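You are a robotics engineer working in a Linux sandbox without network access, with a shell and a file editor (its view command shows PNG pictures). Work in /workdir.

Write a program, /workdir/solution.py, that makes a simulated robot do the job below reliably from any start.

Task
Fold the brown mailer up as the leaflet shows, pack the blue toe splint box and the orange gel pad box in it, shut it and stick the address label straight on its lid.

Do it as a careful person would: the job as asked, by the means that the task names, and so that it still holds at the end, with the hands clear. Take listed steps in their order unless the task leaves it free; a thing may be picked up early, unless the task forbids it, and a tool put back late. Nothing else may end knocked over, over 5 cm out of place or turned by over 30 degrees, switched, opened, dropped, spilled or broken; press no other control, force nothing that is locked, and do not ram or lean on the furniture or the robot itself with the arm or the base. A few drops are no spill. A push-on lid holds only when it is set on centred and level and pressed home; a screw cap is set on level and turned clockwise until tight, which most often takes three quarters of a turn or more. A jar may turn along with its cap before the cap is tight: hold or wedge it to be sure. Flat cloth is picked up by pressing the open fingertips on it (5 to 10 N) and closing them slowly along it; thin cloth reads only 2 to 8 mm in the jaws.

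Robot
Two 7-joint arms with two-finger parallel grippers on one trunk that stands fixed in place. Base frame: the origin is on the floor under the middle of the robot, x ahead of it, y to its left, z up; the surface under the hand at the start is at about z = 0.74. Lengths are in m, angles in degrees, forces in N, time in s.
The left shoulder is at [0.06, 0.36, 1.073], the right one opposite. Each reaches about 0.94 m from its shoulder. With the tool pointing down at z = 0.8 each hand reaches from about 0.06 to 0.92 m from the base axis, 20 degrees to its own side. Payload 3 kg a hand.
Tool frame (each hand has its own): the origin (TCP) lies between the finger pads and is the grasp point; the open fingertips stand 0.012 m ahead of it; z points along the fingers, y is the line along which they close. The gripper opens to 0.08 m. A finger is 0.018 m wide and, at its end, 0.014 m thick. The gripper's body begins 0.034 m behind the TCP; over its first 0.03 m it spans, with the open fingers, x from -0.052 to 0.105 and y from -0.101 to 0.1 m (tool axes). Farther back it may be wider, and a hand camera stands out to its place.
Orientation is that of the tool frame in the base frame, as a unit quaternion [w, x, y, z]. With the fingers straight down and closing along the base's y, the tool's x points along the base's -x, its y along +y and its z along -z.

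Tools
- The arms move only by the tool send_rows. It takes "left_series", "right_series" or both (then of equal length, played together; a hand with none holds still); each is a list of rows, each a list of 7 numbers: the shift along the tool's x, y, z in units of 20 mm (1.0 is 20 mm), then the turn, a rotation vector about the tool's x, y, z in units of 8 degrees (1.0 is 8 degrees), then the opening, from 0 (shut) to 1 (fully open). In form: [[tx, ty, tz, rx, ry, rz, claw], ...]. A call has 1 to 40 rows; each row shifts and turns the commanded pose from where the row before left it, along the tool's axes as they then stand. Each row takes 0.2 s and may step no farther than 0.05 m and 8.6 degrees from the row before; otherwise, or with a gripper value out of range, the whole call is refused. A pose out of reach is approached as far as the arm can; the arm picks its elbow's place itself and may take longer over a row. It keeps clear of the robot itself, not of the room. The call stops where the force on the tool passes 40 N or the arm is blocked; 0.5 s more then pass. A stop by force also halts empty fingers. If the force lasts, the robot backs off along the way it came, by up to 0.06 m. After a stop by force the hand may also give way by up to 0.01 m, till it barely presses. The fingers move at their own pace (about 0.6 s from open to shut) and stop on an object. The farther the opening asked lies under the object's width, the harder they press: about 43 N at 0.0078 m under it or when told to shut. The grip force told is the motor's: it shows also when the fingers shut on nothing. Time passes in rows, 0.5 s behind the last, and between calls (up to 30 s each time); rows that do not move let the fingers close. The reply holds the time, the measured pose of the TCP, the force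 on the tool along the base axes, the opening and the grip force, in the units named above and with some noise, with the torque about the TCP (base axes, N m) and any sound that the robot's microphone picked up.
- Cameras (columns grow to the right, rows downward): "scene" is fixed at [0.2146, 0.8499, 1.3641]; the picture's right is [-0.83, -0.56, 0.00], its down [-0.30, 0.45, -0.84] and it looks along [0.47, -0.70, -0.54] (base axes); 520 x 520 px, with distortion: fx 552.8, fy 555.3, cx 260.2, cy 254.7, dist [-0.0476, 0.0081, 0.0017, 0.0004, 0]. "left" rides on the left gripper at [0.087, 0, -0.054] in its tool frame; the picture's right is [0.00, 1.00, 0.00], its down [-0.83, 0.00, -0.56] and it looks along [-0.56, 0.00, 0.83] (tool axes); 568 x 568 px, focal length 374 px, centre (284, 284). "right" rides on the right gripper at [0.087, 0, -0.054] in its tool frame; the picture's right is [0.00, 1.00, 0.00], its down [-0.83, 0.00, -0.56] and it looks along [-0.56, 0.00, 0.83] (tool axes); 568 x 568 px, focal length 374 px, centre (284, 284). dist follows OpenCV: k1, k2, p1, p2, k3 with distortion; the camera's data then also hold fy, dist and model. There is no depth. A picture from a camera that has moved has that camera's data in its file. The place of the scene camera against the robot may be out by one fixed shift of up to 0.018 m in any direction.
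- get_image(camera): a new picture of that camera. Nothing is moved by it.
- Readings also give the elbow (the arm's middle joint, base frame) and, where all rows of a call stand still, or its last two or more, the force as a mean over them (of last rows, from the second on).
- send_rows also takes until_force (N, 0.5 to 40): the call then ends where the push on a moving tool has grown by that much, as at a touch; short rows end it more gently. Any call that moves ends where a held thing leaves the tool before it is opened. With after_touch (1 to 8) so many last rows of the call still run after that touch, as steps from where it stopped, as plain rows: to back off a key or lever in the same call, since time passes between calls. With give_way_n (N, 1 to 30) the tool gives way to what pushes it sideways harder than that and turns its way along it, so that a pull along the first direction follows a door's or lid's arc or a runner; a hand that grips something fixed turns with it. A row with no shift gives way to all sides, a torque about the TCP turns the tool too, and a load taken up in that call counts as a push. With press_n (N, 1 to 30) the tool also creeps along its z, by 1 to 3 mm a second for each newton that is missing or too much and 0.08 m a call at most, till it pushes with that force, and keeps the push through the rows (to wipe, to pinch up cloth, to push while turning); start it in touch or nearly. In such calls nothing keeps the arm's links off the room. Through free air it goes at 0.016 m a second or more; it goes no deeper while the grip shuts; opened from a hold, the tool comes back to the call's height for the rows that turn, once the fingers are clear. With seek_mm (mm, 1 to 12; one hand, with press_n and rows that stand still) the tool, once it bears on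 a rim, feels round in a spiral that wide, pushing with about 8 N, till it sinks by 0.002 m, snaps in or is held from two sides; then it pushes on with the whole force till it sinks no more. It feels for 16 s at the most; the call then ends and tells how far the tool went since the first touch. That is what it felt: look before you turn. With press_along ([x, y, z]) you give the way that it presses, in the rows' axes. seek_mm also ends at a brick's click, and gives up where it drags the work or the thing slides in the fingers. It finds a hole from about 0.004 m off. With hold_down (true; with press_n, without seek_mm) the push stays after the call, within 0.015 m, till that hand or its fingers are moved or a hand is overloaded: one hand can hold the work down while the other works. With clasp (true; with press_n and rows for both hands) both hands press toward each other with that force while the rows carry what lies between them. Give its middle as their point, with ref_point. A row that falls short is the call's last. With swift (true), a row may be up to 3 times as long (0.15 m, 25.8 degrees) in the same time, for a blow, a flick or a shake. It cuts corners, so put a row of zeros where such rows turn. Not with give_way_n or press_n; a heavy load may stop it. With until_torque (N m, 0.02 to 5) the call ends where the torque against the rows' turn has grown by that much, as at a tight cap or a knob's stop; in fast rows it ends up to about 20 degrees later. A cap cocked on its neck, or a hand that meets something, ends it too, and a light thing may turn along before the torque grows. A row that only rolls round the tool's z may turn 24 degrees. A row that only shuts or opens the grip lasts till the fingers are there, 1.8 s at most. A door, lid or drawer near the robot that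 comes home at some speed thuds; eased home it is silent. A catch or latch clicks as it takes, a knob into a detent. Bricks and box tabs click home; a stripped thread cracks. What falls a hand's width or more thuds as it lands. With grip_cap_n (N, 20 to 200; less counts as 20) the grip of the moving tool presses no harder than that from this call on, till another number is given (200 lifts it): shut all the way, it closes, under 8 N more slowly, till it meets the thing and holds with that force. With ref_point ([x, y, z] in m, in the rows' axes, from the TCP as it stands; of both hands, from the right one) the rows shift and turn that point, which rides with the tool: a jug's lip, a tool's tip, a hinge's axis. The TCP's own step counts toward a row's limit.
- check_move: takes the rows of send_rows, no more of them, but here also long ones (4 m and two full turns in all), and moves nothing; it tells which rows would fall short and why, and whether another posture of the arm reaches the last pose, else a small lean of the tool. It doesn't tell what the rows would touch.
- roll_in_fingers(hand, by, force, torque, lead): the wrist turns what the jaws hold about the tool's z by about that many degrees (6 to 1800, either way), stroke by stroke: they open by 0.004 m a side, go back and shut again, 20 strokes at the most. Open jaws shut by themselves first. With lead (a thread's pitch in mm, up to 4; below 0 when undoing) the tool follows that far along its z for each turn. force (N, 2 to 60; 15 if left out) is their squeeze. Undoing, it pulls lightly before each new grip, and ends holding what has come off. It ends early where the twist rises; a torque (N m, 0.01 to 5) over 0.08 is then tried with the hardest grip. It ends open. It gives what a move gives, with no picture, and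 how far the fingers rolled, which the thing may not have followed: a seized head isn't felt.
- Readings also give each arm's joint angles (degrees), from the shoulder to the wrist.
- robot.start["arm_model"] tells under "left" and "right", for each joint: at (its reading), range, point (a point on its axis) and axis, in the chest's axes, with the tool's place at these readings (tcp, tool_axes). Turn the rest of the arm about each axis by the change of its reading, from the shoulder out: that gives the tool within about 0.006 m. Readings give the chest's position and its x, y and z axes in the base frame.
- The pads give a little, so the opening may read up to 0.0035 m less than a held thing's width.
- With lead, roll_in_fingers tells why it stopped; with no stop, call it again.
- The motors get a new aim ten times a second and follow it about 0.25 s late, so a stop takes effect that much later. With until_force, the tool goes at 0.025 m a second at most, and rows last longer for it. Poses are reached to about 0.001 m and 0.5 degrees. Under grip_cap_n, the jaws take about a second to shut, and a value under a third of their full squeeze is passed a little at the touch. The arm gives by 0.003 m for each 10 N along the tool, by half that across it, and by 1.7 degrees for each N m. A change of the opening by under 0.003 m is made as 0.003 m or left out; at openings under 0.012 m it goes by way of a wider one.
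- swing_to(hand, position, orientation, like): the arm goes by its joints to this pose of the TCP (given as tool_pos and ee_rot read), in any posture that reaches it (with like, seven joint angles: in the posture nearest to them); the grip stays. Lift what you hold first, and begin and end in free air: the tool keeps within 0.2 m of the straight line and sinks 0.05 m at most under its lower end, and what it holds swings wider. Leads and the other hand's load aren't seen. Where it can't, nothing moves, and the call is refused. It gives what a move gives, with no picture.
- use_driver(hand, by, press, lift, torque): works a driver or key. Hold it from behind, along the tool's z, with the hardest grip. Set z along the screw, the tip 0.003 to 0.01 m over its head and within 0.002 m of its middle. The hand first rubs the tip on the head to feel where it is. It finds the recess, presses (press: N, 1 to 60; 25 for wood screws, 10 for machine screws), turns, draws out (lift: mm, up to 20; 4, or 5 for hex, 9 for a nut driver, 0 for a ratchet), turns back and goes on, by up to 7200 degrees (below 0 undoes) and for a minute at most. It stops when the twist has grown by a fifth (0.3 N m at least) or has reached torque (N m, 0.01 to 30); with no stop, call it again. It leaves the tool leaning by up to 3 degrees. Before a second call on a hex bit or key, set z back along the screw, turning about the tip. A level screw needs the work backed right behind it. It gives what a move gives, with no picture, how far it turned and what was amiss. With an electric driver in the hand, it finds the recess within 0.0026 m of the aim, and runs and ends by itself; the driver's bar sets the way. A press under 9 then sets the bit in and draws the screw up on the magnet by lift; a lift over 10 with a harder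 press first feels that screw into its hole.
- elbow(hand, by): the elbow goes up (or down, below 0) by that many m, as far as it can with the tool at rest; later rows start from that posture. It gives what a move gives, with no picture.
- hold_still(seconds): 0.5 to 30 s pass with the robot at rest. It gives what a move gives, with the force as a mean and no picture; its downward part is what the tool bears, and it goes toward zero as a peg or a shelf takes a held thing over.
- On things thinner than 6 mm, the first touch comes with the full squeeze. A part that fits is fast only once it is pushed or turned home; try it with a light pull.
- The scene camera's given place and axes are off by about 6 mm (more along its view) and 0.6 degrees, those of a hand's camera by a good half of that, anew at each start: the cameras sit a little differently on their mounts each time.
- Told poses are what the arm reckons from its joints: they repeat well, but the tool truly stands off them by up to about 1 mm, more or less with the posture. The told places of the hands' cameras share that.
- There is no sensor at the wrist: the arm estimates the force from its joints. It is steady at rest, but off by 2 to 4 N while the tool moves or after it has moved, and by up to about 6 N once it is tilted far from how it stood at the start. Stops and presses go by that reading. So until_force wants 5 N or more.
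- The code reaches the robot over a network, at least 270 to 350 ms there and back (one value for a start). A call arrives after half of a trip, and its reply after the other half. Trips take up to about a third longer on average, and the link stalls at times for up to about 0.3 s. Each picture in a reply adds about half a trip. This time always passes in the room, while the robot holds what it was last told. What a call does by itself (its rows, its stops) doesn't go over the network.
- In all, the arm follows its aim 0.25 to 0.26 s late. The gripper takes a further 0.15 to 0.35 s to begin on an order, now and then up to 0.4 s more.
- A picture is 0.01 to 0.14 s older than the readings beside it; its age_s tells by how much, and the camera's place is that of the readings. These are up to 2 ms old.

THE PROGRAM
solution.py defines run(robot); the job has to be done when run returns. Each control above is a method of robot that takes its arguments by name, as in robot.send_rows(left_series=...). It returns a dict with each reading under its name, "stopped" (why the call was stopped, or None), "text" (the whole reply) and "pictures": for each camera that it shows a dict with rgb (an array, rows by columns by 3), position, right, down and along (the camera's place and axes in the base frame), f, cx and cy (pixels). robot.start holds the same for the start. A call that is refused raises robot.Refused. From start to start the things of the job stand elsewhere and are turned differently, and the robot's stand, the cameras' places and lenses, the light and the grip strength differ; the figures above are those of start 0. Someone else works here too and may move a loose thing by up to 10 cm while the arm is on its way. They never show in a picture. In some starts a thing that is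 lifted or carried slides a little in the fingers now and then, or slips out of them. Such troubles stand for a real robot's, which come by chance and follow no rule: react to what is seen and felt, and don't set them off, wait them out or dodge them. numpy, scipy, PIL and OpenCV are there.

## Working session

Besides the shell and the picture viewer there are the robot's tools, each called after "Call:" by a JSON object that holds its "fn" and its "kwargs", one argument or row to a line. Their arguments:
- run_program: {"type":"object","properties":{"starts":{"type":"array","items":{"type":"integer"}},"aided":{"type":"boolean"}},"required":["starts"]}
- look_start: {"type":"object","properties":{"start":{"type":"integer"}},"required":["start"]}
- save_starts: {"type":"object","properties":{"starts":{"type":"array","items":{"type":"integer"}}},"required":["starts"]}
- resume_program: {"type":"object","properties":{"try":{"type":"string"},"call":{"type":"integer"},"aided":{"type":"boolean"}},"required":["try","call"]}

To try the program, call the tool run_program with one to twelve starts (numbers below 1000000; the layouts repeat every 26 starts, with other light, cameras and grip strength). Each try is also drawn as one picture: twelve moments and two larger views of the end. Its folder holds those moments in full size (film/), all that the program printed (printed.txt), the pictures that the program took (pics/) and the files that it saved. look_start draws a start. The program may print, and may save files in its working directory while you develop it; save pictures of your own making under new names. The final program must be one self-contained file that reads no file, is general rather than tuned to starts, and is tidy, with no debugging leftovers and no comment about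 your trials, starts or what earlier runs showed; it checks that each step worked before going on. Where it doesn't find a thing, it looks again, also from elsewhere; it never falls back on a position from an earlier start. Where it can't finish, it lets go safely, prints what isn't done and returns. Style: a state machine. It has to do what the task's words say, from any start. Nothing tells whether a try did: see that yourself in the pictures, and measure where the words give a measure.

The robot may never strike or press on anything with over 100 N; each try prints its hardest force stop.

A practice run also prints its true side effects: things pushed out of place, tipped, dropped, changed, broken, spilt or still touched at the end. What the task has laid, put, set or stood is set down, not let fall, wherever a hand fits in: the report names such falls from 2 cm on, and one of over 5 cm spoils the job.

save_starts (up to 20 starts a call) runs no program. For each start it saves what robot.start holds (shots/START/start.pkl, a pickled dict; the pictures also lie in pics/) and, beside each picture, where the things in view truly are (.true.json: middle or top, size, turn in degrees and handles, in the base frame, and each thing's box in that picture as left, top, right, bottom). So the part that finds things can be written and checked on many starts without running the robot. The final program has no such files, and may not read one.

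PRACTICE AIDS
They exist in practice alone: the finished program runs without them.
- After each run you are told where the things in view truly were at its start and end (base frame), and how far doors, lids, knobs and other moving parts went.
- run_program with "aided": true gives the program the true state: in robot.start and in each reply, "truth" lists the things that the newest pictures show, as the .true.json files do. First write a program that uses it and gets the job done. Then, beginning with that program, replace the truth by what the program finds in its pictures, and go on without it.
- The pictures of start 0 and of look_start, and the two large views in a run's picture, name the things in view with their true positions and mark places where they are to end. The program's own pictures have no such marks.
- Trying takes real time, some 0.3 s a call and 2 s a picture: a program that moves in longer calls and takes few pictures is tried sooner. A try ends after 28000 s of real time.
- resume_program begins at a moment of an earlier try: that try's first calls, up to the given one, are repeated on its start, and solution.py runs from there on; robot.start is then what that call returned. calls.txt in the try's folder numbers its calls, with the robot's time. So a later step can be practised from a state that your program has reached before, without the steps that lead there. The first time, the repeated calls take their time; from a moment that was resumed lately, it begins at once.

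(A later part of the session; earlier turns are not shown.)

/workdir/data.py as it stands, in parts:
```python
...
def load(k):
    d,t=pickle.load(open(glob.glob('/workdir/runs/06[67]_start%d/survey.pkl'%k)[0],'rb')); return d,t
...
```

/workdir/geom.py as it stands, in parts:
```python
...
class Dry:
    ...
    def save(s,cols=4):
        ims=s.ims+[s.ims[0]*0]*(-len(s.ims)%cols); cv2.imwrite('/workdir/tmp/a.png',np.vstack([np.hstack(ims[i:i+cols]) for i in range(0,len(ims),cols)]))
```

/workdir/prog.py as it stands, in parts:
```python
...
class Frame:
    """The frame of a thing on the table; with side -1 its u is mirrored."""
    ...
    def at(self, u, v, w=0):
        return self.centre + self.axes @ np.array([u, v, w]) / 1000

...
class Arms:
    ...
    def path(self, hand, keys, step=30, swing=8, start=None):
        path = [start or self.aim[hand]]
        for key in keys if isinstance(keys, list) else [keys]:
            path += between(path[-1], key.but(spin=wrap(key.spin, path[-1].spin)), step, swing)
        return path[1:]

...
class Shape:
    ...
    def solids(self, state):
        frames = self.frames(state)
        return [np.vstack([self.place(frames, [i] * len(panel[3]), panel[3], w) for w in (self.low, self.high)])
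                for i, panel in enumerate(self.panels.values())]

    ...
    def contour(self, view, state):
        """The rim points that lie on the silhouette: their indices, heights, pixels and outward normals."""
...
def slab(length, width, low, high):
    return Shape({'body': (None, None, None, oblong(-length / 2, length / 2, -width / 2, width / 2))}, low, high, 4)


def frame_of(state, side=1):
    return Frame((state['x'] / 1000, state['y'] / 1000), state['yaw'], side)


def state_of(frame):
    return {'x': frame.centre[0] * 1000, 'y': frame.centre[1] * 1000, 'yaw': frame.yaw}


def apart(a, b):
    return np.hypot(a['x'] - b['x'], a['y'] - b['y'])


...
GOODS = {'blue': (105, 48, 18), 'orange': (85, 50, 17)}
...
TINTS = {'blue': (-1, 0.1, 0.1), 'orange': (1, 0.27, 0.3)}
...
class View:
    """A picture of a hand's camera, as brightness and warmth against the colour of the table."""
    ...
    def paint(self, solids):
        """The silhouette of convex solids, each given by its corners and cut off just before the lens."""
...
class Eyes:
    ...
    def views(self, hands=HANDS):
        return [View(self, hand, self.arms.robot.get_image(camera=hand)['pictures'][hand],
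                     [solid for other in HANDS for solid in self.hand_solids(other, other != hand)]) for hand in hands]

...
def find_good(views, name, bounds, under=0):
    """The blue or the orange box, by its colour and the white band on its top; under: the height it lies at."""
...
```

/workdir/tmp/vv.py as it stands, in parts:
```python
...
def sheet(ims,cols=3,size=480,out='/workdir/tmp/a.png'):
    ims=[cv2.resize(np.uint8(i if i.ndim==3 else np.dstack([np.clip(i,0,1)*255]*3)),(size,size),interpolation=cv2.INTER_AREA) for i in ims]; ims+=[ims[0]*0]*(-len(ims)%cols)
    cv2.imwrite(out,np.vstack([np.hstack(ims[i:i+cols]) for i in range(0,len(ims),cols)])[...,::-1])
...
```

```bash
cd /workdir; python3 -c "
from PIL import Image
ids=['391','412','415','431','434','452']
ims=[Image.open(f'runs/090_start52/pics/{i}_left.png').convert('RGB') for i in ids]
W=Image.new('RGB',(568*3,568*2))
for k,im in enumerate(ims): W.paste(im,((k%3)*568,(k//3)*568))
W.save('tmp/a.png')
"; cat runs/090_start52/printed.txt; cat tmp/vv.py
```

```text
Could not pack the toe splint box: the blue box slipped out of the fingers.
Could not pack the toe splint box: the blue box has moved.
Could not pack the toe splint box: the blue box has moved.
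Could not pack the toe splint box: the blue box has moved.
Not done: pack the toe splint box; pack the gel pad box; shut the lid; lay the label on the lid; press the label down.
import sys,glob,pickle,cv2,numpy as np
sys.path.insert(0,'/workdir')
import prog as P
class E: pass
def view(run,i):
    hand,pic,solids,mount,white,truth,age=pickle.load(open(glob.glob('/workdir/runs/%s*/views/%03d.pkl'%(run,i))[0],'rb'))
    pic={**pic,'rgb':cv2.imdecode(pic['rgb'],1)}; e=E(); e.mount=mount; e.white=white
    v=P.View(e,hand,pic,solids); v.rgb=pic['rgb']; v.truth=truth; v.id=i; return v
def sheet(ims,cols=3,size=480,out='/workdir/tmp/a.png'):
    ims=[cv2.resize(np.uint8(i if i.ndim==3 else np.dstack([np.clip(i,0,1)*255]*3)),(size,size),interpolation=cv2.INTER_AREA) for i in ims]; ims+=[ims[0]*0]*(-len(ims)%cols)
    cv2.imwrite(out,np.vstack([np.hstack(ims[i:i+cols]) for i in range(0,len(ims),cols)])[...,::-1])
if __name__=='__main__':
    ims=[]
    for a in sys.argv[2:]:
        im=view(sys.argv[1],int(a)).rgb.copy(); cv2.putText(im,a,(5,22),0,.8,(255,0,0),2); ims.append(im)
    sheet(ims,3 if len(ims)>4 or len(ims)==3 else 2,440 if len(ims)>4 else 500)
```

View /workdir/tmp/a.png

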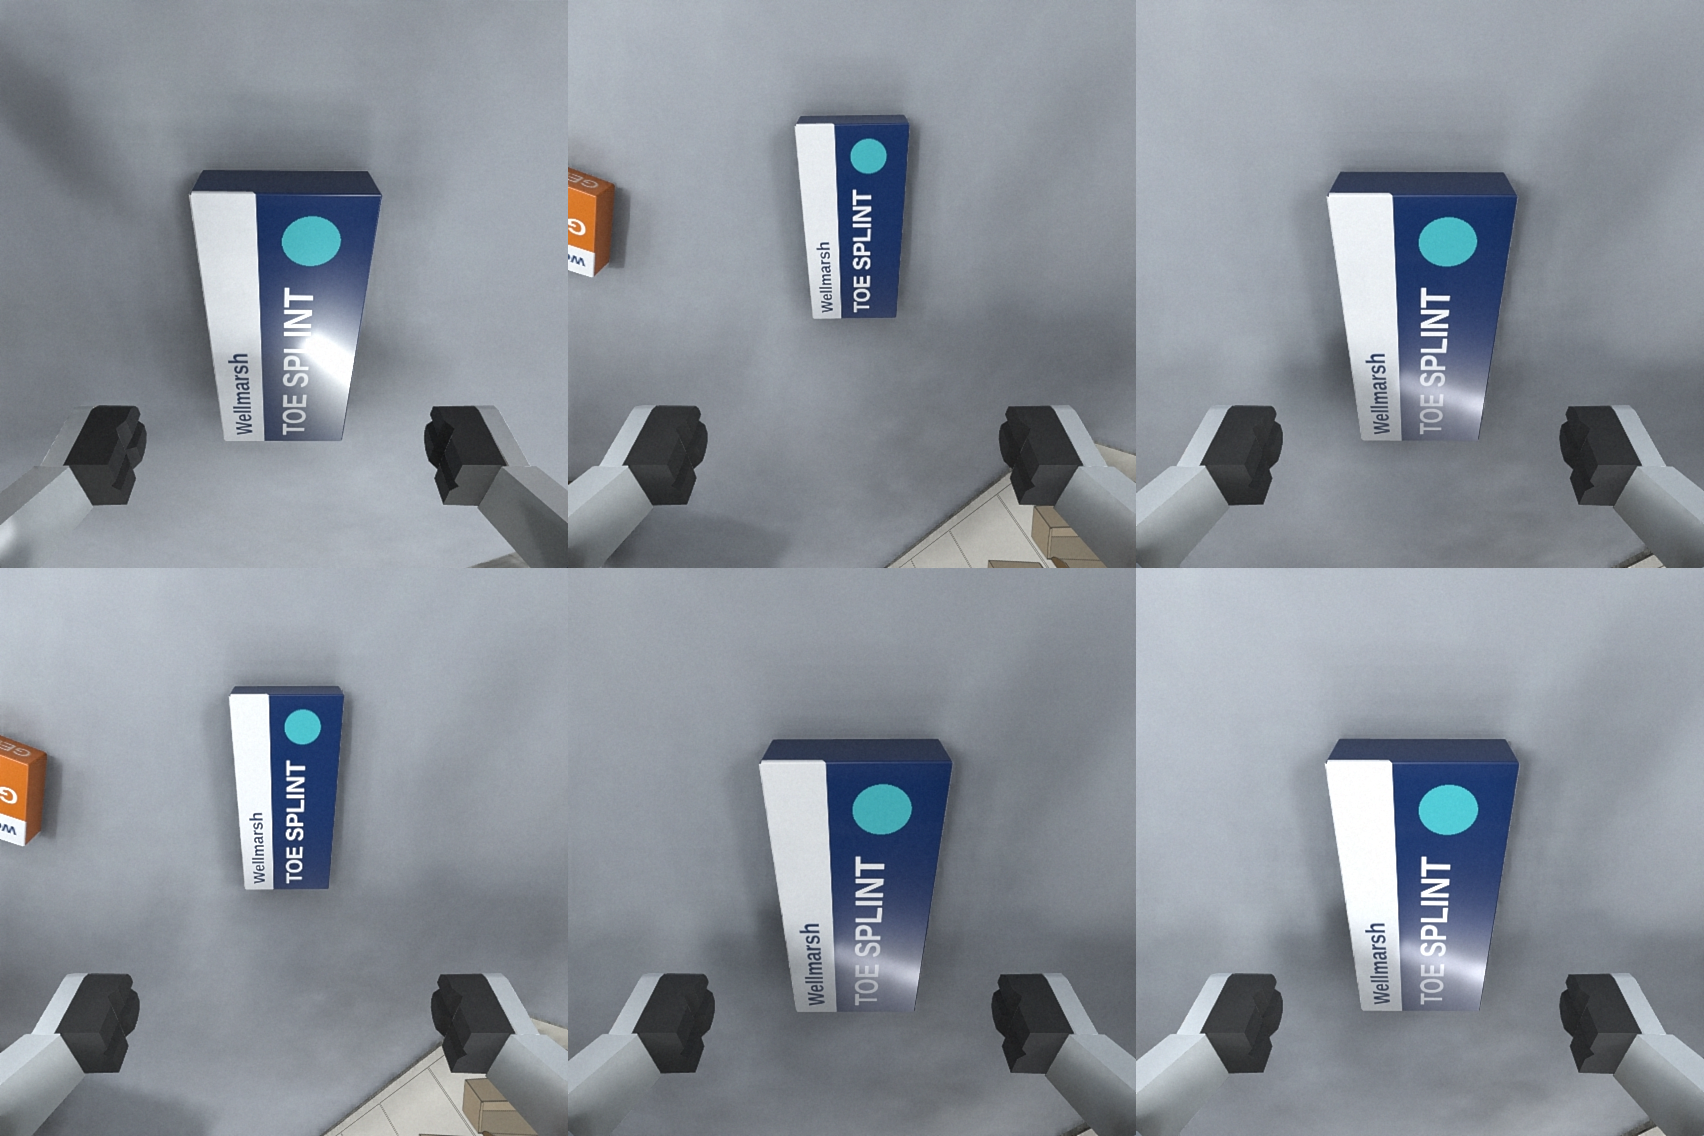

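```bash
cd /workdir; cat runs/090_start52/pics/415_left.json; cat > tmp/uv.py <<'EOF'
"""views from unaided runs"""
import sys,json,glob,cv2,numpy as np,itertools
sys.path.insert(0,'/workdir')
import prog as P
from PIL import Image
class E: pass
def pic(run,name):
    d=glob.glob('/workdir/runs/%s*/pics'%run)[0]
    j=json.load(open(f'{d}/{name}.json')); j['rgb']=np.array(Image.open(f'{d}/{name}.png').convert('RGB')); return j
def eyes(run):
    e=E(); e.mount={h:np.zeros(6) for h in P.HANDS}; e.white={}
    P.View(e,'left',pic(run,'002_left'),[]); P.View(e,'right',pic(run,'003_right'),[]); return e
def view(run,name,e,gap=76):
    p=pic(run,name); eye=np.array(p['position']); A=np.array([p[k] for k in ('right','down','along')]).T
    C=np.array([[0,1,0],[-.83,0,-.56],[-.56,0,.83]]).T; R=A@C.T; t=eye-R@np.array([.087,0,-.054]); half=gap/2
    boxes = [((-11, 11), (s * (half - 2), s * (half + thick)), z) for s in (1, -1) for thick, z in ((17, (-7, 14)), (28, (-36, -7)))]
    v=P.View(e,name.split('_')[1],p,[t+np.array(list(itertools.product(*b)))@R.T/1000 for b in boxes]); v.rgb=p['rgb']; return v
EOF
cat > tmp/g5.py <<'EOF'
import sys; sys.path.insert(0,'/workdir/tmp')
from uv import *
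import vv
run='090_start52'; e=eyes(run); ims=[]
orig=P.fit
def fit(shape,views,masks,*a,**k):
    r=orig(shape,views,masks,*a,**k); print('   ',{k:round(float(v),1) for k,v in r[0].items()},round(r[1],2)); 
    im=np.dstack([masks[0]*255]*3).astype(np.uint8); i,w,px,n=shape.contour(views[0],r[0])
    for p in px: cv2.circle(im,(int(p[0]),int(p[1])),2,(255,0,0),-1)
    ims.append(im); return r
P.fit=fit
for n in ['391','412','415','431','434','452']:
    v=view(run,n+'_left',e); print(n); r=P.find_good([v],'blue',(0.4,1,-0.7,0.8)); print(r)
vv.sheet(ims,3,400)
EOF
python3 tmp/g5.py
```

```text
{"position": [0.6186, 0.6177, 0.8493], "right": [0.9119, 0.4103, -0.0], "down": [0.3387, -0.7526, 0.5646], "along": [0.2317, -0.515, -0.8254], "f": 373.7, "cx": 284.0, "cy": 284.0, "age_s": 0.037}391
    {'x': 631.3, 'y': 516.0, 'yaw': 42.9} 0.45
{'x': np.float64(631.2643544324659), 'y': np.float64(515.9698648539979), 'yaw': np.float64(42.93422658281267)}
412
    {'x': 654.9, 'y': 538.9, 'yaw': -66.0} 1.0
{'x': np.float64(654.8799242661887), 'y': np.float64(538.8502159084786), 'yaw': np.float64(-66.0050477204855)}
415
    {'x': 654.9, 'y': 538.1, 'yaw': -66.3} 0.58
{'x': np.float64(654.9476712778617), 'y': np.float64(538.1207267943685), 'yaw': np.float64(-66.33740372347394)}
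431
    {'x': 654.9, 'y': 538.6, 'yaw': -66.0} 1.0
{'x': np.float64(654.9104727848108), 'y': np.float64(538.5658167925072), 'yaw': np.float64(-65.99807265193826)}
434
    {'x': 654.9, 'y': 538.1, 'yaw': -66.4} 0.57
{'x': np.float64(654.926165272923), 'y': np.float64(538.1197457672644), 'yaw': np.float64(-66.36686283733016)}
452
    {'x': 654.8, 'y': 537.9, 'yaw': -66.3} 0.58
{'x': np.float64(654.8007922949912), 'y': np.float64(537.9089480099261), 'yaw': np.float64(-66.34472952595353)}
```

View /workdir/tmp/a.png

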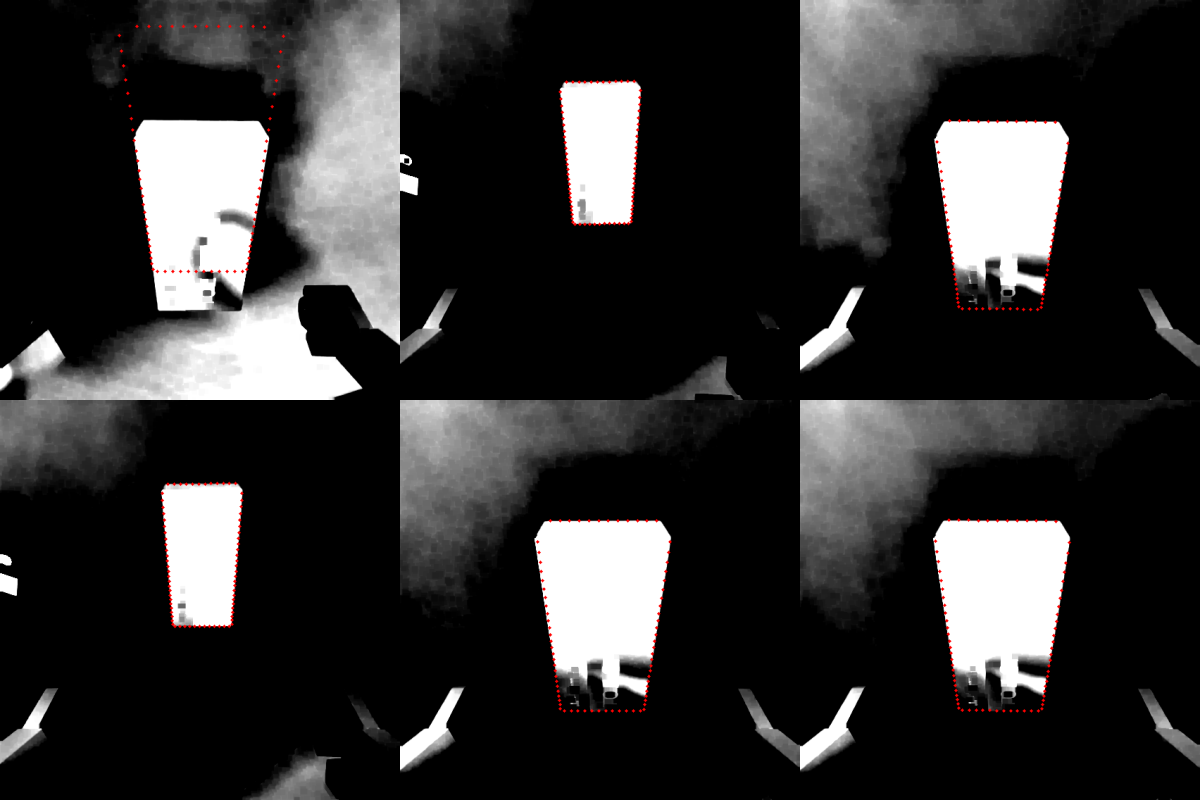

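```bash
cd /workdir; cat tmp/g3.py; ls runs | tail -40; tail -30 runs/085_start34/log.txt; cat dev.py | head -120
```

```text
import sys,pickle,glob,os,numpy as np,cv2
sys.path.insert(0,'/workdir'); sys.path.insert(0,'/workdir/tmp')
import prog as P, vv, g2, v8
from prog import *
def new(views, name, bounds, under=0):
    length, width, height = GOODS[name]
    box = slab(length, width, under, under + height)
    tints = [-view.warm if name == 'blue' else view.warm for view in views]
    best, best_share = None, 0.25
    for state in patches(views, [tint > (0.1 if name == 'blue' else 0.27) for tint in tints], box.high, 42, bounds):
        frame, near, masks = frame_of(state), [], []
        disc, ring = (np.array([frame.at(*r * ray(a), box.high) for a in range(0, 360, 10) for r in radii])
                      for radii in ((6, 12, 18, 24), (70, 85)))
        for view, tint in zip(views, tints):
            around = view.pixel(ring)
            around = around[sample(view.free, around, 0) > 0]
            level = np.percentile(sample(tint, view.pixel(disc)), PCT)
            if len(around) > 12 and level > (0.12 if name == 'blue' else 0.3):
                white = np.clip((view.light / np.median(sample(view.light, around)) - 1.12) / 0.2, 0, 1)
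                floor = np.median(sample(tint, around))
                colour = np.clip(((tint - floor) / (level - floor + 1e-3) - (A if name == 'blue' else B)) / C, 0, 1)
                near.append(view)
                masks.append(closed(np.maximum(colour, white * (abs(view.warm) < 0.11)), 7))
        if near:
            state, share = fit(box, near, masks, search(box, near, masks, state, 20, 90, 4), ROUGH, (10, 6, 4))
            if share > best_share:
                best, best_share = state, share
    return best and {**best,'q':best_share}
C_=[]
for run,ids,a,r in g2.cases():
    V=[vv.view(run,i) for i in ids]; t=V[-1].truth.get(g2.G[a[0]]); C_.append(('%s %s'%(run,ids),V,a,t))
for k in range(13):
    V,t,E=v8.views(k)
    for n,i in (('blue',10),('orange',12)):
        for W,l in (([V[0],V[8]],'s'),([V[i]],'n')): C_.append(('S%d%s'%(k,l),W,(n,(.38,1,-.7,.72)),t[g2.G[n]]))
def e(s,t): return None if not s else (np.hypot(s['x']-t['centre'][0]*1000,s['y']-t['centre'][1]*1000),abs(wrap(s['yaw']-t['yaw'],0,180)),s.get('q',0))
rows={}
for label,f,par in (('now',P.find_good,(0,0,0,0)),):
    PCT,A,B,C=par; res=[e(f(V,*a),t) for _,V,a,t in C_]; rows[label]=res
    ok=np.array([r for r in res if r]); print(label,'none',[C_[i][0] for i,r in enumerate(res) if not r],'mean',ok.mean(0).round(2),'p90',np.percentile(ok,90,0).round(1),'max',ok.max(0).round(1),'minq',np.sort(ok[:,2])[:4].round(2))
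079_start0
080_start0
081_start0
082_start1
082_start2
082_start3
082_start4
083_start0
083_start1
083_start10
083_start11
083_start12
083_start2
083_start4
083_start5
083_start6
083_start7
083_start8
083_start9
084_start4
085_start26
085_start27
085_start28
085_start30
085_start31
085_start32
085_start33
085_start34
085_start35
085_start36
085_start37
085_start38
086_start33
087_start33
088_start35
089_start35
090_start52
090_start56
090_start59
090_start61
== PACK_BLUE1 t826.9 real 2022 
  831 track l55,r56 q0.98 0.4s (541 100 -89.7) e(1.3 0.4 0.3) Rtop 98/81 Rinner 89/98 Ltop 102/89
  837 good l57 q 0.0s blue NONE
  845 good l58,r59,l60,r61 q 0.0s blue NONE
  860 track l62 q0.98 0.2s (541 100 -89.9) e(1.3 0.3 0.1) Rtop 99/81 Rinner 89/98 Ltop 102/89
  879 track l63,r64 q1.00 0.3s (541 0 -90.1) e(0.4 0.2 -0.1) lid -66/-65 Rtop 99/81 Rinner 88/98 Ltop 102/89
  894 good l65 q1.00 0.0s blue e(-0.3 -0.8 -0.5)
== PACK_ORANGE t894.0 real 2170 
('blue', [0.543, 0.017, 0.752], 90.0, 0) ('orange', [0.766, 0.413, 0.748], 56.0, 0)
  899 good l66 q1.00 0.0s orange e(-0.0 -0.5 0.0)
  902 good l67 q0.62 0.0s orange e(0.3 -0.3 0.1)
  914 track r68 q1.00 0.2s (541 -0 -89.9) e(0.4 -0.2 0.1) Rtop 99/81 Ltop 103/89
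  926 good l69 q0.70 0.1s orange e(0.5 -0.8 -0.6)
== SHUT t925.6 real 2230 
('blue', [0.54, 0.016, 0.752], 89.0, 0) ('orange', [0.54, 0.0, 0.769], 90.0, 0)
  933 track l70 q0.98 0.2s (539 -1 -90.7) e(0.9 0.0 0.3) Rtop 99/81 Rinner 88/98 Ltop 102/89
  954 track l71,r72 q1.00 0.3s (578 101 -0.1) e(0.6 1.0 -0.1) lid -69/-67 Rfear 80/90 Rtop 95/81 Rinner 88/98
  960 track l73 q0.99 0.2s (578 101 0.0) e(0.8 0.9 0.0) Rfear 80/90 Rtop 94/81 Rinner 88/98
  1019 track l74,r75 q0.99 0.4s (578 95 0.4) e(0.5 0.2 0.4) tuck 84/88 Rbear 79/90 lid 88/91 Rfear 80/90 Rtop 90/79 Rinner 88/100
== LABEL t1019.4 real 2470 
  1024 feeder r76 q0.47/0.70 0.0s (645 -284 -102.3)
  1024 label r76 q0.73 0.0s e(1.2 0.6 0.1)
  1050 track l77 q0.94 0.2s (577 95 0.4) e(0.4 -0.4 0.4) Rinner 88/100
  1050 track l77 q0.94 0.2s (577 95 0.4) e(0.4 -0.4 0.4) Rinner 88/100
  1050 _over_lid l77 q0.90 0.0s dev(2.3 -0.1 -0.5) droop -31 e(1.6 3.9 1.9)
== DAB t1068.4 real 2597 
  1120 track l78,r79 q0.99 0.3s (579 95 0.4) e(0.5 0.0 0.4) Rfear 80/90 Rinner 88/100
  1120 _over_lid l78,r79 q0.83 0.0s dev(-0.2 1.4 -0.7) droop -0 e(0.3 -1.6 -0.3)
1120 PRINT The mailer is packed, shut and labelled.
END t1119.8 real 2684 front=89 back=91 lid=91 tuck=88 Rfear=90 Rbear=90 Rwing=89 Router=90 Rtop=79 Rinner=100 Lfear=90 Lbear=90 Lwing=89 Louter=90 Ltop=89 Linner=91
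"""development harness: logs, snapshots and resumes for prog.py"""
import numpy as np, cv2, pickle, glob, os, time, traceback, builtins
import prog as P
np.set_printoptions(precision=1,suppress=True,linewidth=200)
def log(*a,f='log.txt'):
    with open(f,'a') as o: builtins.print(*a,file=o)
def trace(*a): log(*a,f='trace.txt')
def both(*a): log(*a); trace('##',*a)
NAMES={'front wall':'front','back wall':'back','lid':'lid','tuck flap':'tuck'}
for s,n in ((1,'right'),(-1,'left')):
    for a,b in (('front ear','front ear'),('back ear','back ear'),('lid wing','wing'),('outer wall','outer'),('wall top','top'),('inner wall','inner')): NAMES[n+' '+a]=(b,s)
def short(k): return k if isinstance(k,str) else ('R' if k[1]>0 else 'L')+''.join(w[:3] if i else w[0] if ' ' in k[0] else w for i,w in enumerate(k[0].split()))
FINE=[1.5]
GOOD={'blue':'blue toe splint box','orange':'orange gel pad box'}
class Proxy:
    def __init__(s,robot):
        s.r=robot; s.start=robot.start; s.Refused=robot.Refused; s.truth={}; s.age={}; s.t=robot.start.get('time',0); s.shown={}; s.take(robot.start); s.job=None; s.n=0
    def take(s,r):
        s.t=r.get('time',s.t)
        for t in r.get('truth') or []: s.truth[t['name']]=t; s.age[t['name']]=s.t
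    def angles(s): return {k:s.truth['brown mailer '+n]['now'] for n,k in NAMES.items() if 'brown mailer '+n in s.truth}
    def pose(s):
        m=s.truth.get('brown mailer'); return m and (m['centre'][0]*1000,m['centre'][1]*1000,m['yaw'],m['tilt'])
    def call(s,name,**kw):
        r=getattr(s.r,name)(**kw); s.take(r); s.n+=1
        if name not in('get_image','check_move'):
            with open('moves.pkl','ab') as o: pickle.dump((name,kw,{k:v for k,v in r.items() if k not in('pictures','truth')}),o)
        if name in('send_rows','hold_still','swing_to','elbow'):
            o='%6.1f %s'%(s.t,'wait' if name=='hold_still' else '')
            fr=s.job and s.job.mailer and P.frame_of(s.job.mailer)
            for h in P.HANDS:
                if h+'_series' in kw or kw.get('hand')==h or name=='hold_still' and np.linalg.norm(r[h+'_force'])>4:
                    w,x,y,z=r[h+'_ee_rot']; tip=np.array(r[h+'_tool_pos'])+0.012*P.Rotation.from_quat([x,y,z,w]).as_matrix()[:,2]; F=np.array(r[h+'_force'])
                    if fr: tip=fr.of(tip); F=F@fr.axes
                    else: tip=tip*1000
                    o+=' %s%d (%.0f %.0f %.0f) F(%.0f %.0f %.0f) g%.1f'%(h[0].upper(),len(kw.get(h+'_series',())),*tip,*F,r[h+'_opening']*1000)
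                    J=np.array(r[h+'_joint angles'])
                    if np.abs(J-s.shown.get(h,0)).max()>12: o+=' J'+','.join('%.0f'%x for x in J); s.shown[h]=J
            a=s.angles()
            for k,v in a.items():
                if abs(v-s.shown.get(k,0))>=FINE[0]: o+=(' %s=%.0f' if FINE[0]>1 else ' %s=%.1f')%(short(k),v); s.shown[k]=v
            p=s.pose()
            if p and p!=s.shown.get('p'): o+=' M(%.0f %.0f %.0f t%.0f)'%p; s.shown['p']=p
            trace(o)
            for l in r['text'].split('\n'):
                if not l.startswith(('left_','right_','chest','time','stopped: None','stops so','left joints','right joints')) and l.strip(): both('  %.0f TEXT'%s.t,l[:220])
        if r.get('stopped') and 'limit' in r['stopped']: [s.r.get_image(camera=c) for c in ('scene','left','right')]
        if name=='check_move': trace('check',r['text'][:150])
        return r
    def __getattr__(s,name):
        if name.startswith('__'): raise AttributeError(name)
        return lambda **kw: s.call(name,**kw)
def install(R):
    os.makedirs('views',exist_ok=True); os.makedirs('snap',exist_ok=True); count=[0]; init=P.View.__init__
    def view(self,eyes,hand,picture,solids):
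        init(self,eyes,hand,picture,solids); count[0]+=1; self.id=count[0]
        pickle.dump((hand,{**picture,'rgb':cv2.imencode('.png',picture['rgb'])[1]},solids,dict(eyes.mount),dict(eyes.white),dict(R.truth),{k:R.t-v for k,v in R.age.items()}),open('views/%03d.pkl'%self.id,'wb'))
    P.View.__init__=view
    shares=[]; fit=P.fit
    def fit2(*a,**k):
        r=fit(*a,**k); shares.append(r[1]); return r
    P.fit=fit2
    def err(s,t,m=360): return 'NONE' if not s else '(%.0f %.0f %.1f)'%(s['x'],s['y'],s['yaw']) if not t else 'e(%.1f %.1f %.1f)'%(s['x']-t['centre'][0]*1000,s['y']-t['centre'][1]*1000,P.wrap(s['yaw']-t['yaw'],0,m))
    def ids(views): return ','.join(v.hand[0]+str(v.id) for v in views)
    def wrapfn(name,show):
        f=getattr(P,name)
        def g(views,*a):
            del shares[:]; t0=time.process_time(); r=f(views,*a)
            with open('looks.pkl','ab') as o: pickle.dump((name,[v.id for v in views],a,r),o)
            both('  %.0f %s %s q%s %.1fs'%(R.t,name[:5] if name[0]=='t' else name[5:],ids(views),'/'.join('%.2f'%q for q in shares[-3:]),time.process_time()-t0),show(r,*a)); return r
        setattr(P,name,g)
    def mailer(r,state,fresh):
        if not r: return 'NONE'
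        a=R.angles(); old=lambda k:'?' if R.t-R.age['brown mailer '+[n for n in NAMES if NAMES[n]==k][0]]>4 else ''
        return '(%.0f %.0f %.1f) '%(r['x'],r['y'],P.wrap(r['yaw']))+(err(r,R.truth['brown mailer']) if R.truth else '')+''.join(' %s %.0f/%s'%(short(k),r[k],'%.0f%s'%(a[k],old(k)) if k in a else '-') for k in r if k in fresh or k in a and abs(a[k]-r[k])>8 and not old(k))
    wrapfn('track_mailer',mailer)
    wrapfn('find_good',lambda r,n,*a:n+' '+err(r,R.truth.get(GOOD[n]),180))
    wrapfn('find_label',lambda r,*a:err(r,R.truth.get('address label')))
    wrapfn('label_over_lid',lambda r,f,*a:'NONE' if not r else 'dev(%.1f %.1f %.1f) droop %.0f '%(*f.of(P.frame_of(r).centre)[:2],r['yaw']-f.yaw,r['droop'])+err(r,R.truth.get('address label')))
    wrapfn('find_feeder',lambda r,*a:err(r,None))
    press=P.Arms.press
    def press2(self,*a):
        press(self,*a)
    P.Arms.press=press2
    P.print=lambda *a: (both('%.0f PRINT'%R.t,*a),builtins.print(*a))
def snapshot(job,name):
    a=job.arms; r=a.robot; a.robot=None; a.reply={k:v for k,v in a.reply.items() if k not in('pictures',)}
    pickle.dump((job,r.t,r.truth,r.age),open('snap/%s.pkl'%name,'wb')); a.robot=r
class Stop(BaseException): pass
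def run(robot,resume=None,until=None,setup=None,tries=None,fine=1.5):
    FINE[0]=fine
    R=Proxy(robot); install(R); t0=time.time()
    if tries: P.TRIES=tries
    if resume:
        job,t,truth,age=min((pickle.load(open(f,'rb')) for r in resume[0].split(',') for n in resume[1].split(',') for f in glob.glob('/workdir/runs/%s*/snap/%s.pkl'%(r,n))),key=lambda s:abs(s[1]-R.t)); job.arms.robot=R; R.truth={**truth,**R.truth}; R.age={**age,**R.age}
        both('resumed',t,R.t); job.__dict__.setdefault('folding',{})
    else: job=P.Job(R)
    R.job=job; step=P.Job.step
    def step2(self):
        name=self.state.name+(str(self.tries) if self.tries else ''); snapshot(self,name)
        both('== %s t%.1f real %.0f'%(name,R.t,time.time()-t0),'edge %.3f left %.3f lane %.2f'%(self.table.edge,self.table.left,self.table.lane) if name=='CLEAR' else '')
        if self.state.name in('PACK_ORANGE','SHUT'): both(*[(n,R.truth[g]['centre'],R.truth[g]['yaw'],R.truth[g].get('tilt')) for n,g in GOOD.items() if g in R.truth])
        if self.state.name==until: raise Stop
        step(self)
    P.Job.step=step2
    try:
        if isinstance(setup,str): exec(open('/workdir/tmp/%s.py'%setup).read(),{'job':job,'R':R,'P':P,'np':np,'both':both,'Stop':Stop})
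        elif setup: setup(job,R)
        job.run()
    except Stop: pass
    except Exception: both(traceback.format_exc()[-900:])
    both('END t%.1f real %.0f'%(R.t,time.time()-t0),' '.join('%s=%.0f'%(short(k),v) for k,v in R.angles().items()))
```

```bash
cd /workdir; cat src/3_plan.py
```

```text
# ---------------------------------------------------------------- room on the table

PIVOT = 50                  # v of the middle of the flat blank
# Seen from the point of the front edge at which the mailer is worked on (mm):
FEEDER_BAN = [(0, -385), (45, -385), (60, -300), (170, -300), (250, -255), (290, -150), (300, 0), (0, 0)]
GOODS_BAN = [(-50, 350), (0, 350), (140, 335), (330, 235), (420, 100), (420, -400), (-50, -400)]


def clearance(state, size, points):
    """How far (mm) the points are from an oblong thing."""
    beyond = abs(frame_of(state).of(points)[..., :2]) - np.array(size[:2]) / 2
    return np.linalg.norm(np.maximum(beyond, 0), axis=-1) + np.minimum(beyond.max(-1), 0)


def border(state, size):
    frame, corners = frame_of(state), np.array(oblong(-0.5, 0.5, -0.5, 0.5)) * size[:2]
    return np.array([frame.at(*(a + (b - a) * k)) for a, b in zip(corners, np.roll(corners, 1, 0)) for k in (0, 0.5)])


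def depth_in(polygon, origin, points):
    """How deep (mm) the points reach into a polygon that is given from origin."""
    return max(cv2.pointPolygonTest(np.float32(polygon), point, True)
               for point in ((points[:, :2] - origin) * 1000).tolist())


def glide(start, goal, step, swing, pivot=0):
    """Frames from start to goal, at most step mm and swing degrees apart, turning about (0, pivot)."""
    a, b = start.at(0, pivot)[:2], goal.at(0, pivot)[:2]
    count = 2 + int(max(np.linalg.norm(b - a) * 1000 / step, abs(goal.yaw - start.yaw) / swing))
    return [Frame(point - pivot / 1000 * ray(yaw + 90), yaw, start.side)
            for point, yaw in zip(np.linspace(a, b, count), np.linspace(start.yaw, goal.yaw, count))]


class Table:
    """The table's edges, the things on it and the lane (a y) in which the mailer is worked on."""

    def __init__(self, edge, left):
        self.edge, self.left = edge, left
        self.bounds = edge, edge + 0.55, -0.7, left
        self.things = {}
        self.lane = None

    def others(self, name=None):
        return [(state, GOODS.get(other, FEEDER_SIZE)) for other, state in self.things.items() if other != name]

    def choose_lane(self):
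        feeder = border(state_of(Frame(frame_of(self.things['feeder']).at(0, -15), self.things['feeder']['yaw'])),
                        (FEEDER_SIZE[0], FEEDER_SIZE[1] + 30))
        self.lane = min(np.arange(0.1, 0.245, 0.01), key=lambda y: max(0, depth_in(FEEDER_BAN, (self.edge, y), feeder)))

    def station(self, depth, yaw, side=1, right=0):
        return Frame((self.edge + depth / 1000, self.lane - right / 1000), yaw, side)

    def in_the_way(self, name, state):
        return depth_in(GOODS_BAN, (self.edge, self.lane), border(state, GOODS[name]))

    def parking(self, name, mailer):
        """The nearest place for a box that leaves the mailer room to turn."""
        own, blank = self.things[name], MAILER.footprint(mailer)

        def cost(state):
            rim = border(state, GOODS[name])
            reach = np.linalg.norm(frame_of(state).centre[:2] - SHOULDER['left']) * 1000
            faults = [self.in_the_way(name, state) + 10, 30 - clearance(state, GOODS[name], blank).min(),
                      25 - (rim[:, 0].min() - self.edge) * 1000, 25 - (self.left - rim[:, 1].max()) * 1000,
                      (rim[:, 0].max() - self.edge) * 1000 - 420, 370 - reach, reach - 720]
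            faults += [60 - clearance(other, size, rim).min() for other, size in self.others(name)]
            return 30 * np.maximum(faults, 0).sum() + apart(state, own)
        return min(({'x': x, 'y': y, 'yaw': yaw} for yaw in (own['yaw'], 0)
                    for x in self.edge * 1000 + np.arange(55, 400, 20)
                    for y in np.arange(self.left * 1000 - 55, self.lane * 1000 + 150, -20)), key=cost)

    def drag_risk(self, frames, rim):
        """How much a drag along these frames crowds the other things, and the best hand and u to press at."""
        points = np.array([frame.centre + rim @ frame.axes.T / 1000 for frame in frames])
        faults = [25 - clearance(state, size, points).min(1) for state, size in self.others()]
        faults += [(points[..., 0].max(1) - self.edge) * 1000 - 400,
                   [25 - (frame.at(0, PIVOT)[0] - self.edge) * 1000 for frame in frames]]
        grips = []
        for u, hand in itertools.product((124, -124), HANDS):
            spots = np.array([frame.at(u, 0) for frame in frames])
            reach = np.linalg.norm(spots[:, :2] - SHOULDER[hand], axis=1) * 1000
            awkward = [62 - (spots[:, 0] - self.edge) * 1000, 330 - reach, reach - 760,
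                       125 - clearance(self.things['feeder'], FEEDER_SIZE, spots)]
            grips.append((np.maximum(awkward, 0).sum() + reach.max() / 5000, hand, u))
        risk, hand, u = min(grips)
        return np.maximum(faults, 0).sum() + risk, hand, u

    def plan_drag(self, mailer, goal):
        """The first leg of the cheapest way to the goal, directly or by way of a turning place: its end, hand and u."""
        start = frame_of(mailer)
        rim = start.of(MAILER.footprint(mailer))[::3]

        def leg(a, b):
            frames = glide(a, b, 20, 6, PIVOT)
            risk, hand, u = self.drag_risk(frames, rim)
            return 10 + len(frames) + risk, b, hand, u
        ends = [Frame(goal.centre, start.yaw + wrap(goal.yaw - start.yaw, middle)) for middle in (-180, 180)]
        plans = [leg(start, end) for end in ends]
        if min(plan[0] - abs(plan[1].yaw - start.yaw) / 6 for plan in plans) > 25:
            for end, share, depth, aside in itertools.product(ends, (0, 0.3, 0.7, 1), (100, 145, 190), (-60, 0, 60)):
                yaw = start.yaw + (end.yaw - start.yaw) * share
                via = Frame(self.station(depth, 0).at(0, aside)[:2] - PIVOT / 1000 * ray(yaw + 90), yaw)
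                cost, *first = leg(start, via)
                plans.append((cost + leg(via, end)[0], *first))
        return min(plans, key=lambda plan: plan[0])[1:]


# ---------------------------------------------------------------- poses of the hands at the work

TIP_EDGE = (-9, 0, 0)       # the edge of the shut fingertips that faces away from the camera
BACK_SPAN, LID_SPAN = 61.4, 109.1
BACK_HINGE, LID_HINGE = np.array([56.5, 1.5]), np.array([57.3, 62.9])       # (v, w), the latter on the raised wall

# The shut fingers (u, v, w, lean) as they sweep an ear into the box.
EAR_SWEEPS = {
    'front ear': [(132, -90, 30, 6), (141, -61, 29, 6), (139, -45, 28, 6), (127, -31, 26, 6),
                  (112, -22, 25, 6), (95, -18, 25, 6), (82, -23, 25, 6), (73, -28, 25, 6)],
    'back ear': [(113, 128, 22, 53), (114, 110, 22, 53), (122, 96, 22, 49), (131, 79, 22, 44), (135, 58, 22, 44),
                 (128, 38, 22, 44), (111, 25, 22, 44), (92, 22, 22, 44), (82, 27, 22, 44), (76, 34, 22, 44)]}


def hands_of(frame):
    """The hand that holds the mailer and the one that works at its +u end, with the front wall toward the robot."""
    return HANDS[::frame.side]


def flap_pose(frame, hinge, out, angle, radius, lean):
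    """The shut fingers against the underside of a flap that points from hinge (u, v) toward out when it is flat."""
    reach, rise = radius * ray(angle) + CARD / 2 * ray(angle - 90)
    return frame.pose((*(hinge + reach * ray(out)), CARD / 2 + rise), out, lean, 0, TIP_EDGE)


def wing_pose(frame, angle, radius=44):
    """Once clear of the table the hand leans away from the robot, which keeps the two wrists apart."""
    return flap_pose(frame, (82, 192), 0, angle, radius, [np.interp(angle, (30, 100), k) for k in ((25, 17), (0, -17))])


def tuck_pose(frame, angle, radius=None):
    u, usual = np.interp(angle, (10, 70), (71, 32)), np.interp(angle, (-16, 10), (48, 44))
    return flap_pose(frame, (u, 227), 90, angle, radius or usual, (0, 25))


def front_pose(frame, angle, radius=48):
    return flap_pose(frame, (72, -56.5), -90, angle, radius, (0, -np.interp(angle, (0, 40, 90, 132), (25, 30, 40, 42))))


def tuck_pinch(frame, end, slope, gap=0):
    """The pinch on the tuck flap, which rises at slope from the lid's end (v, w from the foot of the back wall)."""
    return frame.pose((0, *(BACK_HINGE + end + 19 * ray(slope))), 0, (0, 90 - slope), gap)


def front_pinch(frame, lean, gap=0):
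    """The pinch on the front wall, which takes on the hand's lean along v."""
    return frame.pose((-60, -56.5 + 30.5 * np.tan(np.radians(lean[1])), 32), 180, lean, gap)


def side_pinch(frame, gap=0):
    return frame.pose((-89.8, -19, 48), -90, (0, -46), gap)


def ear_paths(frame, ear):
    """Poses that come in from the side, sweep an ear into the box and leave it there."""
    camera, away = (-90, (0, 0, 50)) if ear == 'front ear' else (180, (50, 0, 30))
    sweep = [frame.pose(key[:3], camera, (key[3], 0)) for key in EAR_SWEEPS[ear]]
    return ([frame.shifted(sweep[0], 55, 0, 110), frame.shifted(sweep[0], 20, 0, 35)], sweep,
            [*sweep[-2:-5:-1], frame.shifted(sweep[-4], *away), frame.shifted(sweep[-4], 110, -10, 100)])


def roll_paths(frame):
    """Poses that get under a side flap, raise it and tip its inner wall over with the back of a finger,
    and draw that wall down into the box with a finger's pad."""
    def back(u, v, w):
        off_table = abs(frame.yaw + 90) - 16
        gap, lean, twist = (np.interp(w, (10, 70), ends) for ends in ((20, 50), (28, 35), (off_table, 0)))
        return frame.pose((u, v, w), twist - 90, lean * ray(twist), gap, (0, gap / 2 + 14.5, 0))

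    def raised(angle):
        reach, rise = np.interp(angle, (50, 90), (117, 108)) * ray(angle) + CARD / 2 * ray(angle - 90)
        return back(93.2 + reach, np.interp(angle, (25, 75), (-45, -8)), CARD / 2 + rise)
    under = [back(234, -45, 20), back(234, -45, -12), back(213, -45, -12)]
    over = [back(94.7 + reach, -8, 62.6 + rise) for reach, rise in (46 * ray(angle) for angle in (102, 114, 126))]
    down = [frame.pose((u, -6, w), -90, (lean, 0), gap, (0, gap / 2, 0)) for u, w, lean, gap in (
        (64, 90, 33, 48), (61, 78, 28, 48), (59, 66, 22, 47), (58, 53, 14, 46), (60, 42, 7, 43), (66, 33, 2, 38),
        (73, 28, 0, 34))]
    return under, arc(raised, -6, 90, 6), over, down


def wall_pose(frame, w, gap, u=90):
    """The fingers astride a side wall."""
    return frame.pose((u, -2, w), -90, gap=gap)


def lid_pose(frame, slope, lean, gap):
    """One finger on the outside of the lid, which stands at slope (0 open, 180 shut), and the other ahead of it."""
    rear = LID_HINGE + 66 * ray(slope) + CARD / 2 * ray(slope - 90)
    return frame.pose((22, *(rear + gap / 2 * ray(180 - lean))), 0, (0, lean), gap)


def straddle_pose(frame, slope, bend, radius=34):
    """One finger on the lid and the other, radius from its end, on the tuck flap, which they keep bent."""
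    rear = 66 * ray(slope) + CARD / 2 * ray(slope - 90)
    front = LID_SPAN * ray(slope) + radius * ray(slope + bend) + CARD / 2 * ray(slope + bend - 90)
    lean = min(58, wrap(180 - np.degrees(np.arctan2(*(front - rear)[::-1]))))
    gap = min(68, np.linalg.norm(front - rear))
    return frame.pose((22, *(LID_HINGE + front - gap / 2 * ray(180 - lean))), 0, (0, lean), gap)


def grasp_pose(state, gap):
    pose = frame_of(state).pose((0, 0, 9), 180, gap=gap)
    return pose.but(spin=wrap(pose.spin, -45, 180))


def packing_pose(frame, u, v, w, lean=0):
    return frame.pose((u, v, w), 180, (0, lean))


def tab_pose(frame, camera, v, w, gap=0):
    """The hand leaning far toward -v, with the tip of its lower finger at (0, v, w)."""
    return frame.pose((0, *((v, w) + gap / 2 * ray(60))), camera, (0, -60), gap)


def taking_paths(label, skew, camera):
    """Poses that get the fingers round the label's free end, askew to it by skew, and peel it off the feeder."""
    pose = partial(tab_pose, Frame(label.at(0, -LABEL_GRIP), label.yaw + skew), camera)
    return ([pose(-42, 170, 30), pose(-32, 70, 30), pose(-5, 65, 30)],
            [pose(0, 84), pose(-2, 95), pose(-12, 120), pose(-42, 190)])


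def laying_paths(mailer, skew, camera, grip=(0, -LABEL_GRIP)):
    """Poses that bring the label, pinched at grip, over the lid, lay it down and slip the fingers off it."""
    pose = partial(tab_pose, Frame(mailer.at(grip[0], grip[1] + 5), mailer.yaw + skew), camera)
    return ([pose(7, 190), pose(7, 120)], [pose(7, 108), pose(7, 99), pose(3, 89), pose(-0.5, 79)],
            [pose(v, w, 24) for v, w in ((-0.5, 79), (-6, 79), (-12, 79), (-26, 79), (-51, 85), (-101, 150))])


def dab_pose(frame, v, w):
    return frame.pose((0, v, w), 90, (0, 25), 0, (9, 0, 0))


def lookout(hand, spot, away=0.22):
    """A pose from which the hand's camera looks across spot from its own side."""
    tip = np.clip(spot[0], 0.48, 0.62), spot[1] + OUTWARD[hand] * away, TABLE + 0.27
    return Pose(tip, -90 * OUTWARD[hand], gap=80)


def overhead(spot, height, back=0.0, spin=0):
    """A pose above spot, drawn back toward the side of the camera."""
    return Pose((*(spot[:2] - back * ray(spin)), TABLE + height / 1000), spin, gap=80)
```

```bash
cd /workdir; cat > tmp/g6.py <<'EOF'
import sys,glob,pickle,numpy as np
sys.path.insert(0,'/workdir'); sys.path.insert(0,'/workdir/tmp')
import prog as P, vv, uv
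from prog import *
def cover(view,name,state):
    length,width,height=GOODS[name]; sense,least,_=TINTS[name]
    tinted=(sense*view.warm>least+D)*view.free
    near,far=(view.paint(slab(length+m,width+m,0,height).solids(state)) for m in (M1,M2))
    return (tinted*near).sum()/near.sum(),(tinted*(far-near)).sum()/near.sum()
cases=[]
for f in sorted(glob.glob('runs/08*/looks.pkl')):
    run=f.split('/')[1]; o=open(f,'rb'); last={}
    while True:
        try: name,ids,a,r=pickle.load(o)
        except EOFError: break
        except Exception as e: break
        if name!='find_good': continue
        if len(ids)==1 and len(a)==2:
            v=vv.view(run+'/../'+run,ids[0])
            if v.eye[2]<0.86 and a[0] in last: cases.append((run,ids[0],v,a[0],last[a[0]],r))
        if r: last[a[0]]=r
e=uv.eyes('090_start52')
for n in ('415','434','452'): cases.append(('090',n,uv.view('090_start52',n+'_left',e),'blue',{'x':654.9,'y':538.6,'yaw':-66},{'x':654.9,'y':538.6,'yaw':-66}))
pickle.dump([(a,b,None,c,d,e) for a,b,_,c,d,e in cases],open('tmp/cu.pkl','wb'))
M1,M2=12,70
for D in (0,0.05,0.1):
  print('D',D)
  for nm in GOODS:
    same=[(cover(v,n,s),run,i) for run,i,v,n,s,r in cases if n==nm and r and apart(r,s)<15]
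    A=np.array([c[0] for c in same]); print(nm,len(A),'in min',np.sort(A[:,0])[:3].round(2),'max',A[:,0].max().round(2),'out max',np.sort(A[:,1])[-4:].round(3),same[A[:,1].argmax()][1:])
    for du,dv in ((15,0),(-15,0),(0,12),(0,-12),(25,0),(-25,0),(0,25),(0,60),(0,-60)):
        B=np.array([cover(v,n,state_of(Frame(frame_of(s).at(du,dv),s['yaw']))) for run,i,v,n,s,r in cases[::3] if n==nm and r and apart(r,s)<15])
        print('   ',du,dv,'pass',((B[:,0]>0.2)&(B[:,1]<0.04)).mean().round(2),end='')
    print()
  print('moved',[(run,i,n,np.round(cover(v,n,s),2).tolist(),r and round(apart(r,s))) for run,i,v,n,s,r in cases if not(r and apart(r,s)<15)])
EOF
python3 tmp/g6.py
```

```text
D 0
blue 55 in min [0.27 0.27 0.31] max 0.66 out max [0. 0. 0. 0.] ('081_start0', 28)
    15 0 pass 0.33    -15 0 pass 0.67    0 12 pass 0.39    0 -12 pass 0.56    25 0 pass 0.33    -25 0 pass 0.67    0 25 pass 0.06    0 60 pass 0.0    0 -60 pass 0.0
orange 53 in min [0.3  0.34 0.36] max 0.67 out max [0. 0. 0. 0.] ('085_start34', 13)
    15 0 pass 0.11    -15 0 pass 0.89    0 12 pass 0.89    0 -12 pass 0.16    25 0 pass 0.11    -25 0 pass 0.89    0 25 pass 0.42    0 60 pass 0.0    0 -60 pass 0.0
moved [('081_start0', 23, 'blue', [0.27000001072883606, 0.0], None), ('082_start3', 10, 'orange', [0.03999999910593033, 0.10000000149011612], None), ('083_start5', 10, 'orange', [0.0, 0.18000000715255737], 67), ('083_start7', 59, 'orange', [0.05000000074505806, 0.09000000357627869], 83), ('085_start27', 60, 'blue', [0.3499999940395355, 0.07999999821186066], None), ('085_start27', 66, 'blue', [0.36000001430511475, 0.07999999821186066], None), ('085_start31', 57, 'orange', [0.05999999865889549, 0.47999998927116394], 77), ('085_start32', 10, 'orange', [0.0, 0.019999999552965164], None), ('085_start35',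 10, 'blue', [0.0, 0.05000000074505806], 80), ('085_start37', 53, 'orange', [0.009999999776482582, 0.36000001430511475], 99)]
D 0.05
blue 55 in min [0.21 0.22 0.22] max 0.6 out max [0. 0. 0. 0.] ('081_start0', 28)
    15 0 pass 1.0    -15 0 pass 0.94    0 12 pass 0.5    0 -12 pass 0.61    25 0 pass 0.33    -25 0 pass 0.44    0 25 pass 0.39    0 60 pass 0.0    0 -60 pass 0.0
orange 53 in min [0.27 0.3  0.32] max 0.61 out max [0. 0. 0. 0.] ('081_start0', 32)
    15 0 pass 0.11    -15 0 pass 0.89    0 12 pass 0.89    0 -12 pass 0.16    25 0 pass 0.11    -25 0 pass 0.84    0 25 pass 0.84    0 60 pass 0.0    0 -60 pass 0.0
moved [('081_start0', 23, 'blue', [0.20999999344348907, 0.0], None), ('082_start3', 10, 'orange', [0.03999999910593033, 0.05999999865889549], None), ('083_start5', 10, 'orange', [0.0, 0.17000000178813934], 67), ('083_start7', 59, 'orange', [0.05000000074505806, 0.09000000357627869], 83), ('085_start27', 60, 'blue', [0.2800000011920929, 0.07000000029802322], None), ('085_start27', 66, 'blue', [0.28999999165534973, 0.07999999821186066], None), ('085_start31', 57, 'orange', [0.05999999865889549, 0.4699999988079071], 77), ('085_start32', 10, 'orange', [0.0, 0.019999999552965164], None), ('085_start35', 10, 'blue', [0.0, 0.0], 80), ('085_start37', 53, 'orange', [0.009999999776482582, 0.3499999940395355], 99)]
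D 0.1
blue 55 in min [0.18 0.18 0.19] max 0.49 out max [0. 0. 0. 0.] ('081_start0', 28)
    15 0 pass 1.0    -15 0 pass 0.78    0 12 pass 0.44    0 -12 pass 0.56    25 0 pass 0.33    -25 0 pass 0.44    0 25 pass 0.39    0 60 pass 0.0    0 -60 pass 0.0
orange 53 in min [0.19 0.2  0.24] max 0.44 out max [0. 0. 0. 0.] ('081_start0', 32)
    15 0 pass 1.0    -15 0 pass 0.95    0 12 pass 0.89    0 -12 pass 0.11    25 0 pass 0.05    -25 0 pass 0.21    0 25 pass 0.84    0 60 pass 0.0    0 -60 pass 0.0
moved [('081_start0', 23, 'blue', [0.1899999976158142, 0.0], None), ('082_start3', 10, 'orange', [0.03999999910593033, 0.03999999910593033], None), ('083_start5', 10, 'orange', [0.0, 0.1599999964237213], 67), ('083_start7', 59, 'orange', [0.05000000074505806, 0.09000000357627869], 83), ('085_start27', 60, 'blue', [0.1899999976158142, 0.07000000029802322], None), ('085_start27', 66, 'blue', [0.1899999976158142, 0.07000000029802322], None), ('085_start31', 57, 'orange', [0.05000000074505806, 0.4399999976158142], 77), ('085_start32', 10, 'orange', [0.0, 0.0], None), ('085_start35', 10, 'blue', [0.0, 0.0], 80), ('085_start37', 53, 'orange', [0.009999999776482582, 0.3400000035762787], 99)]
```

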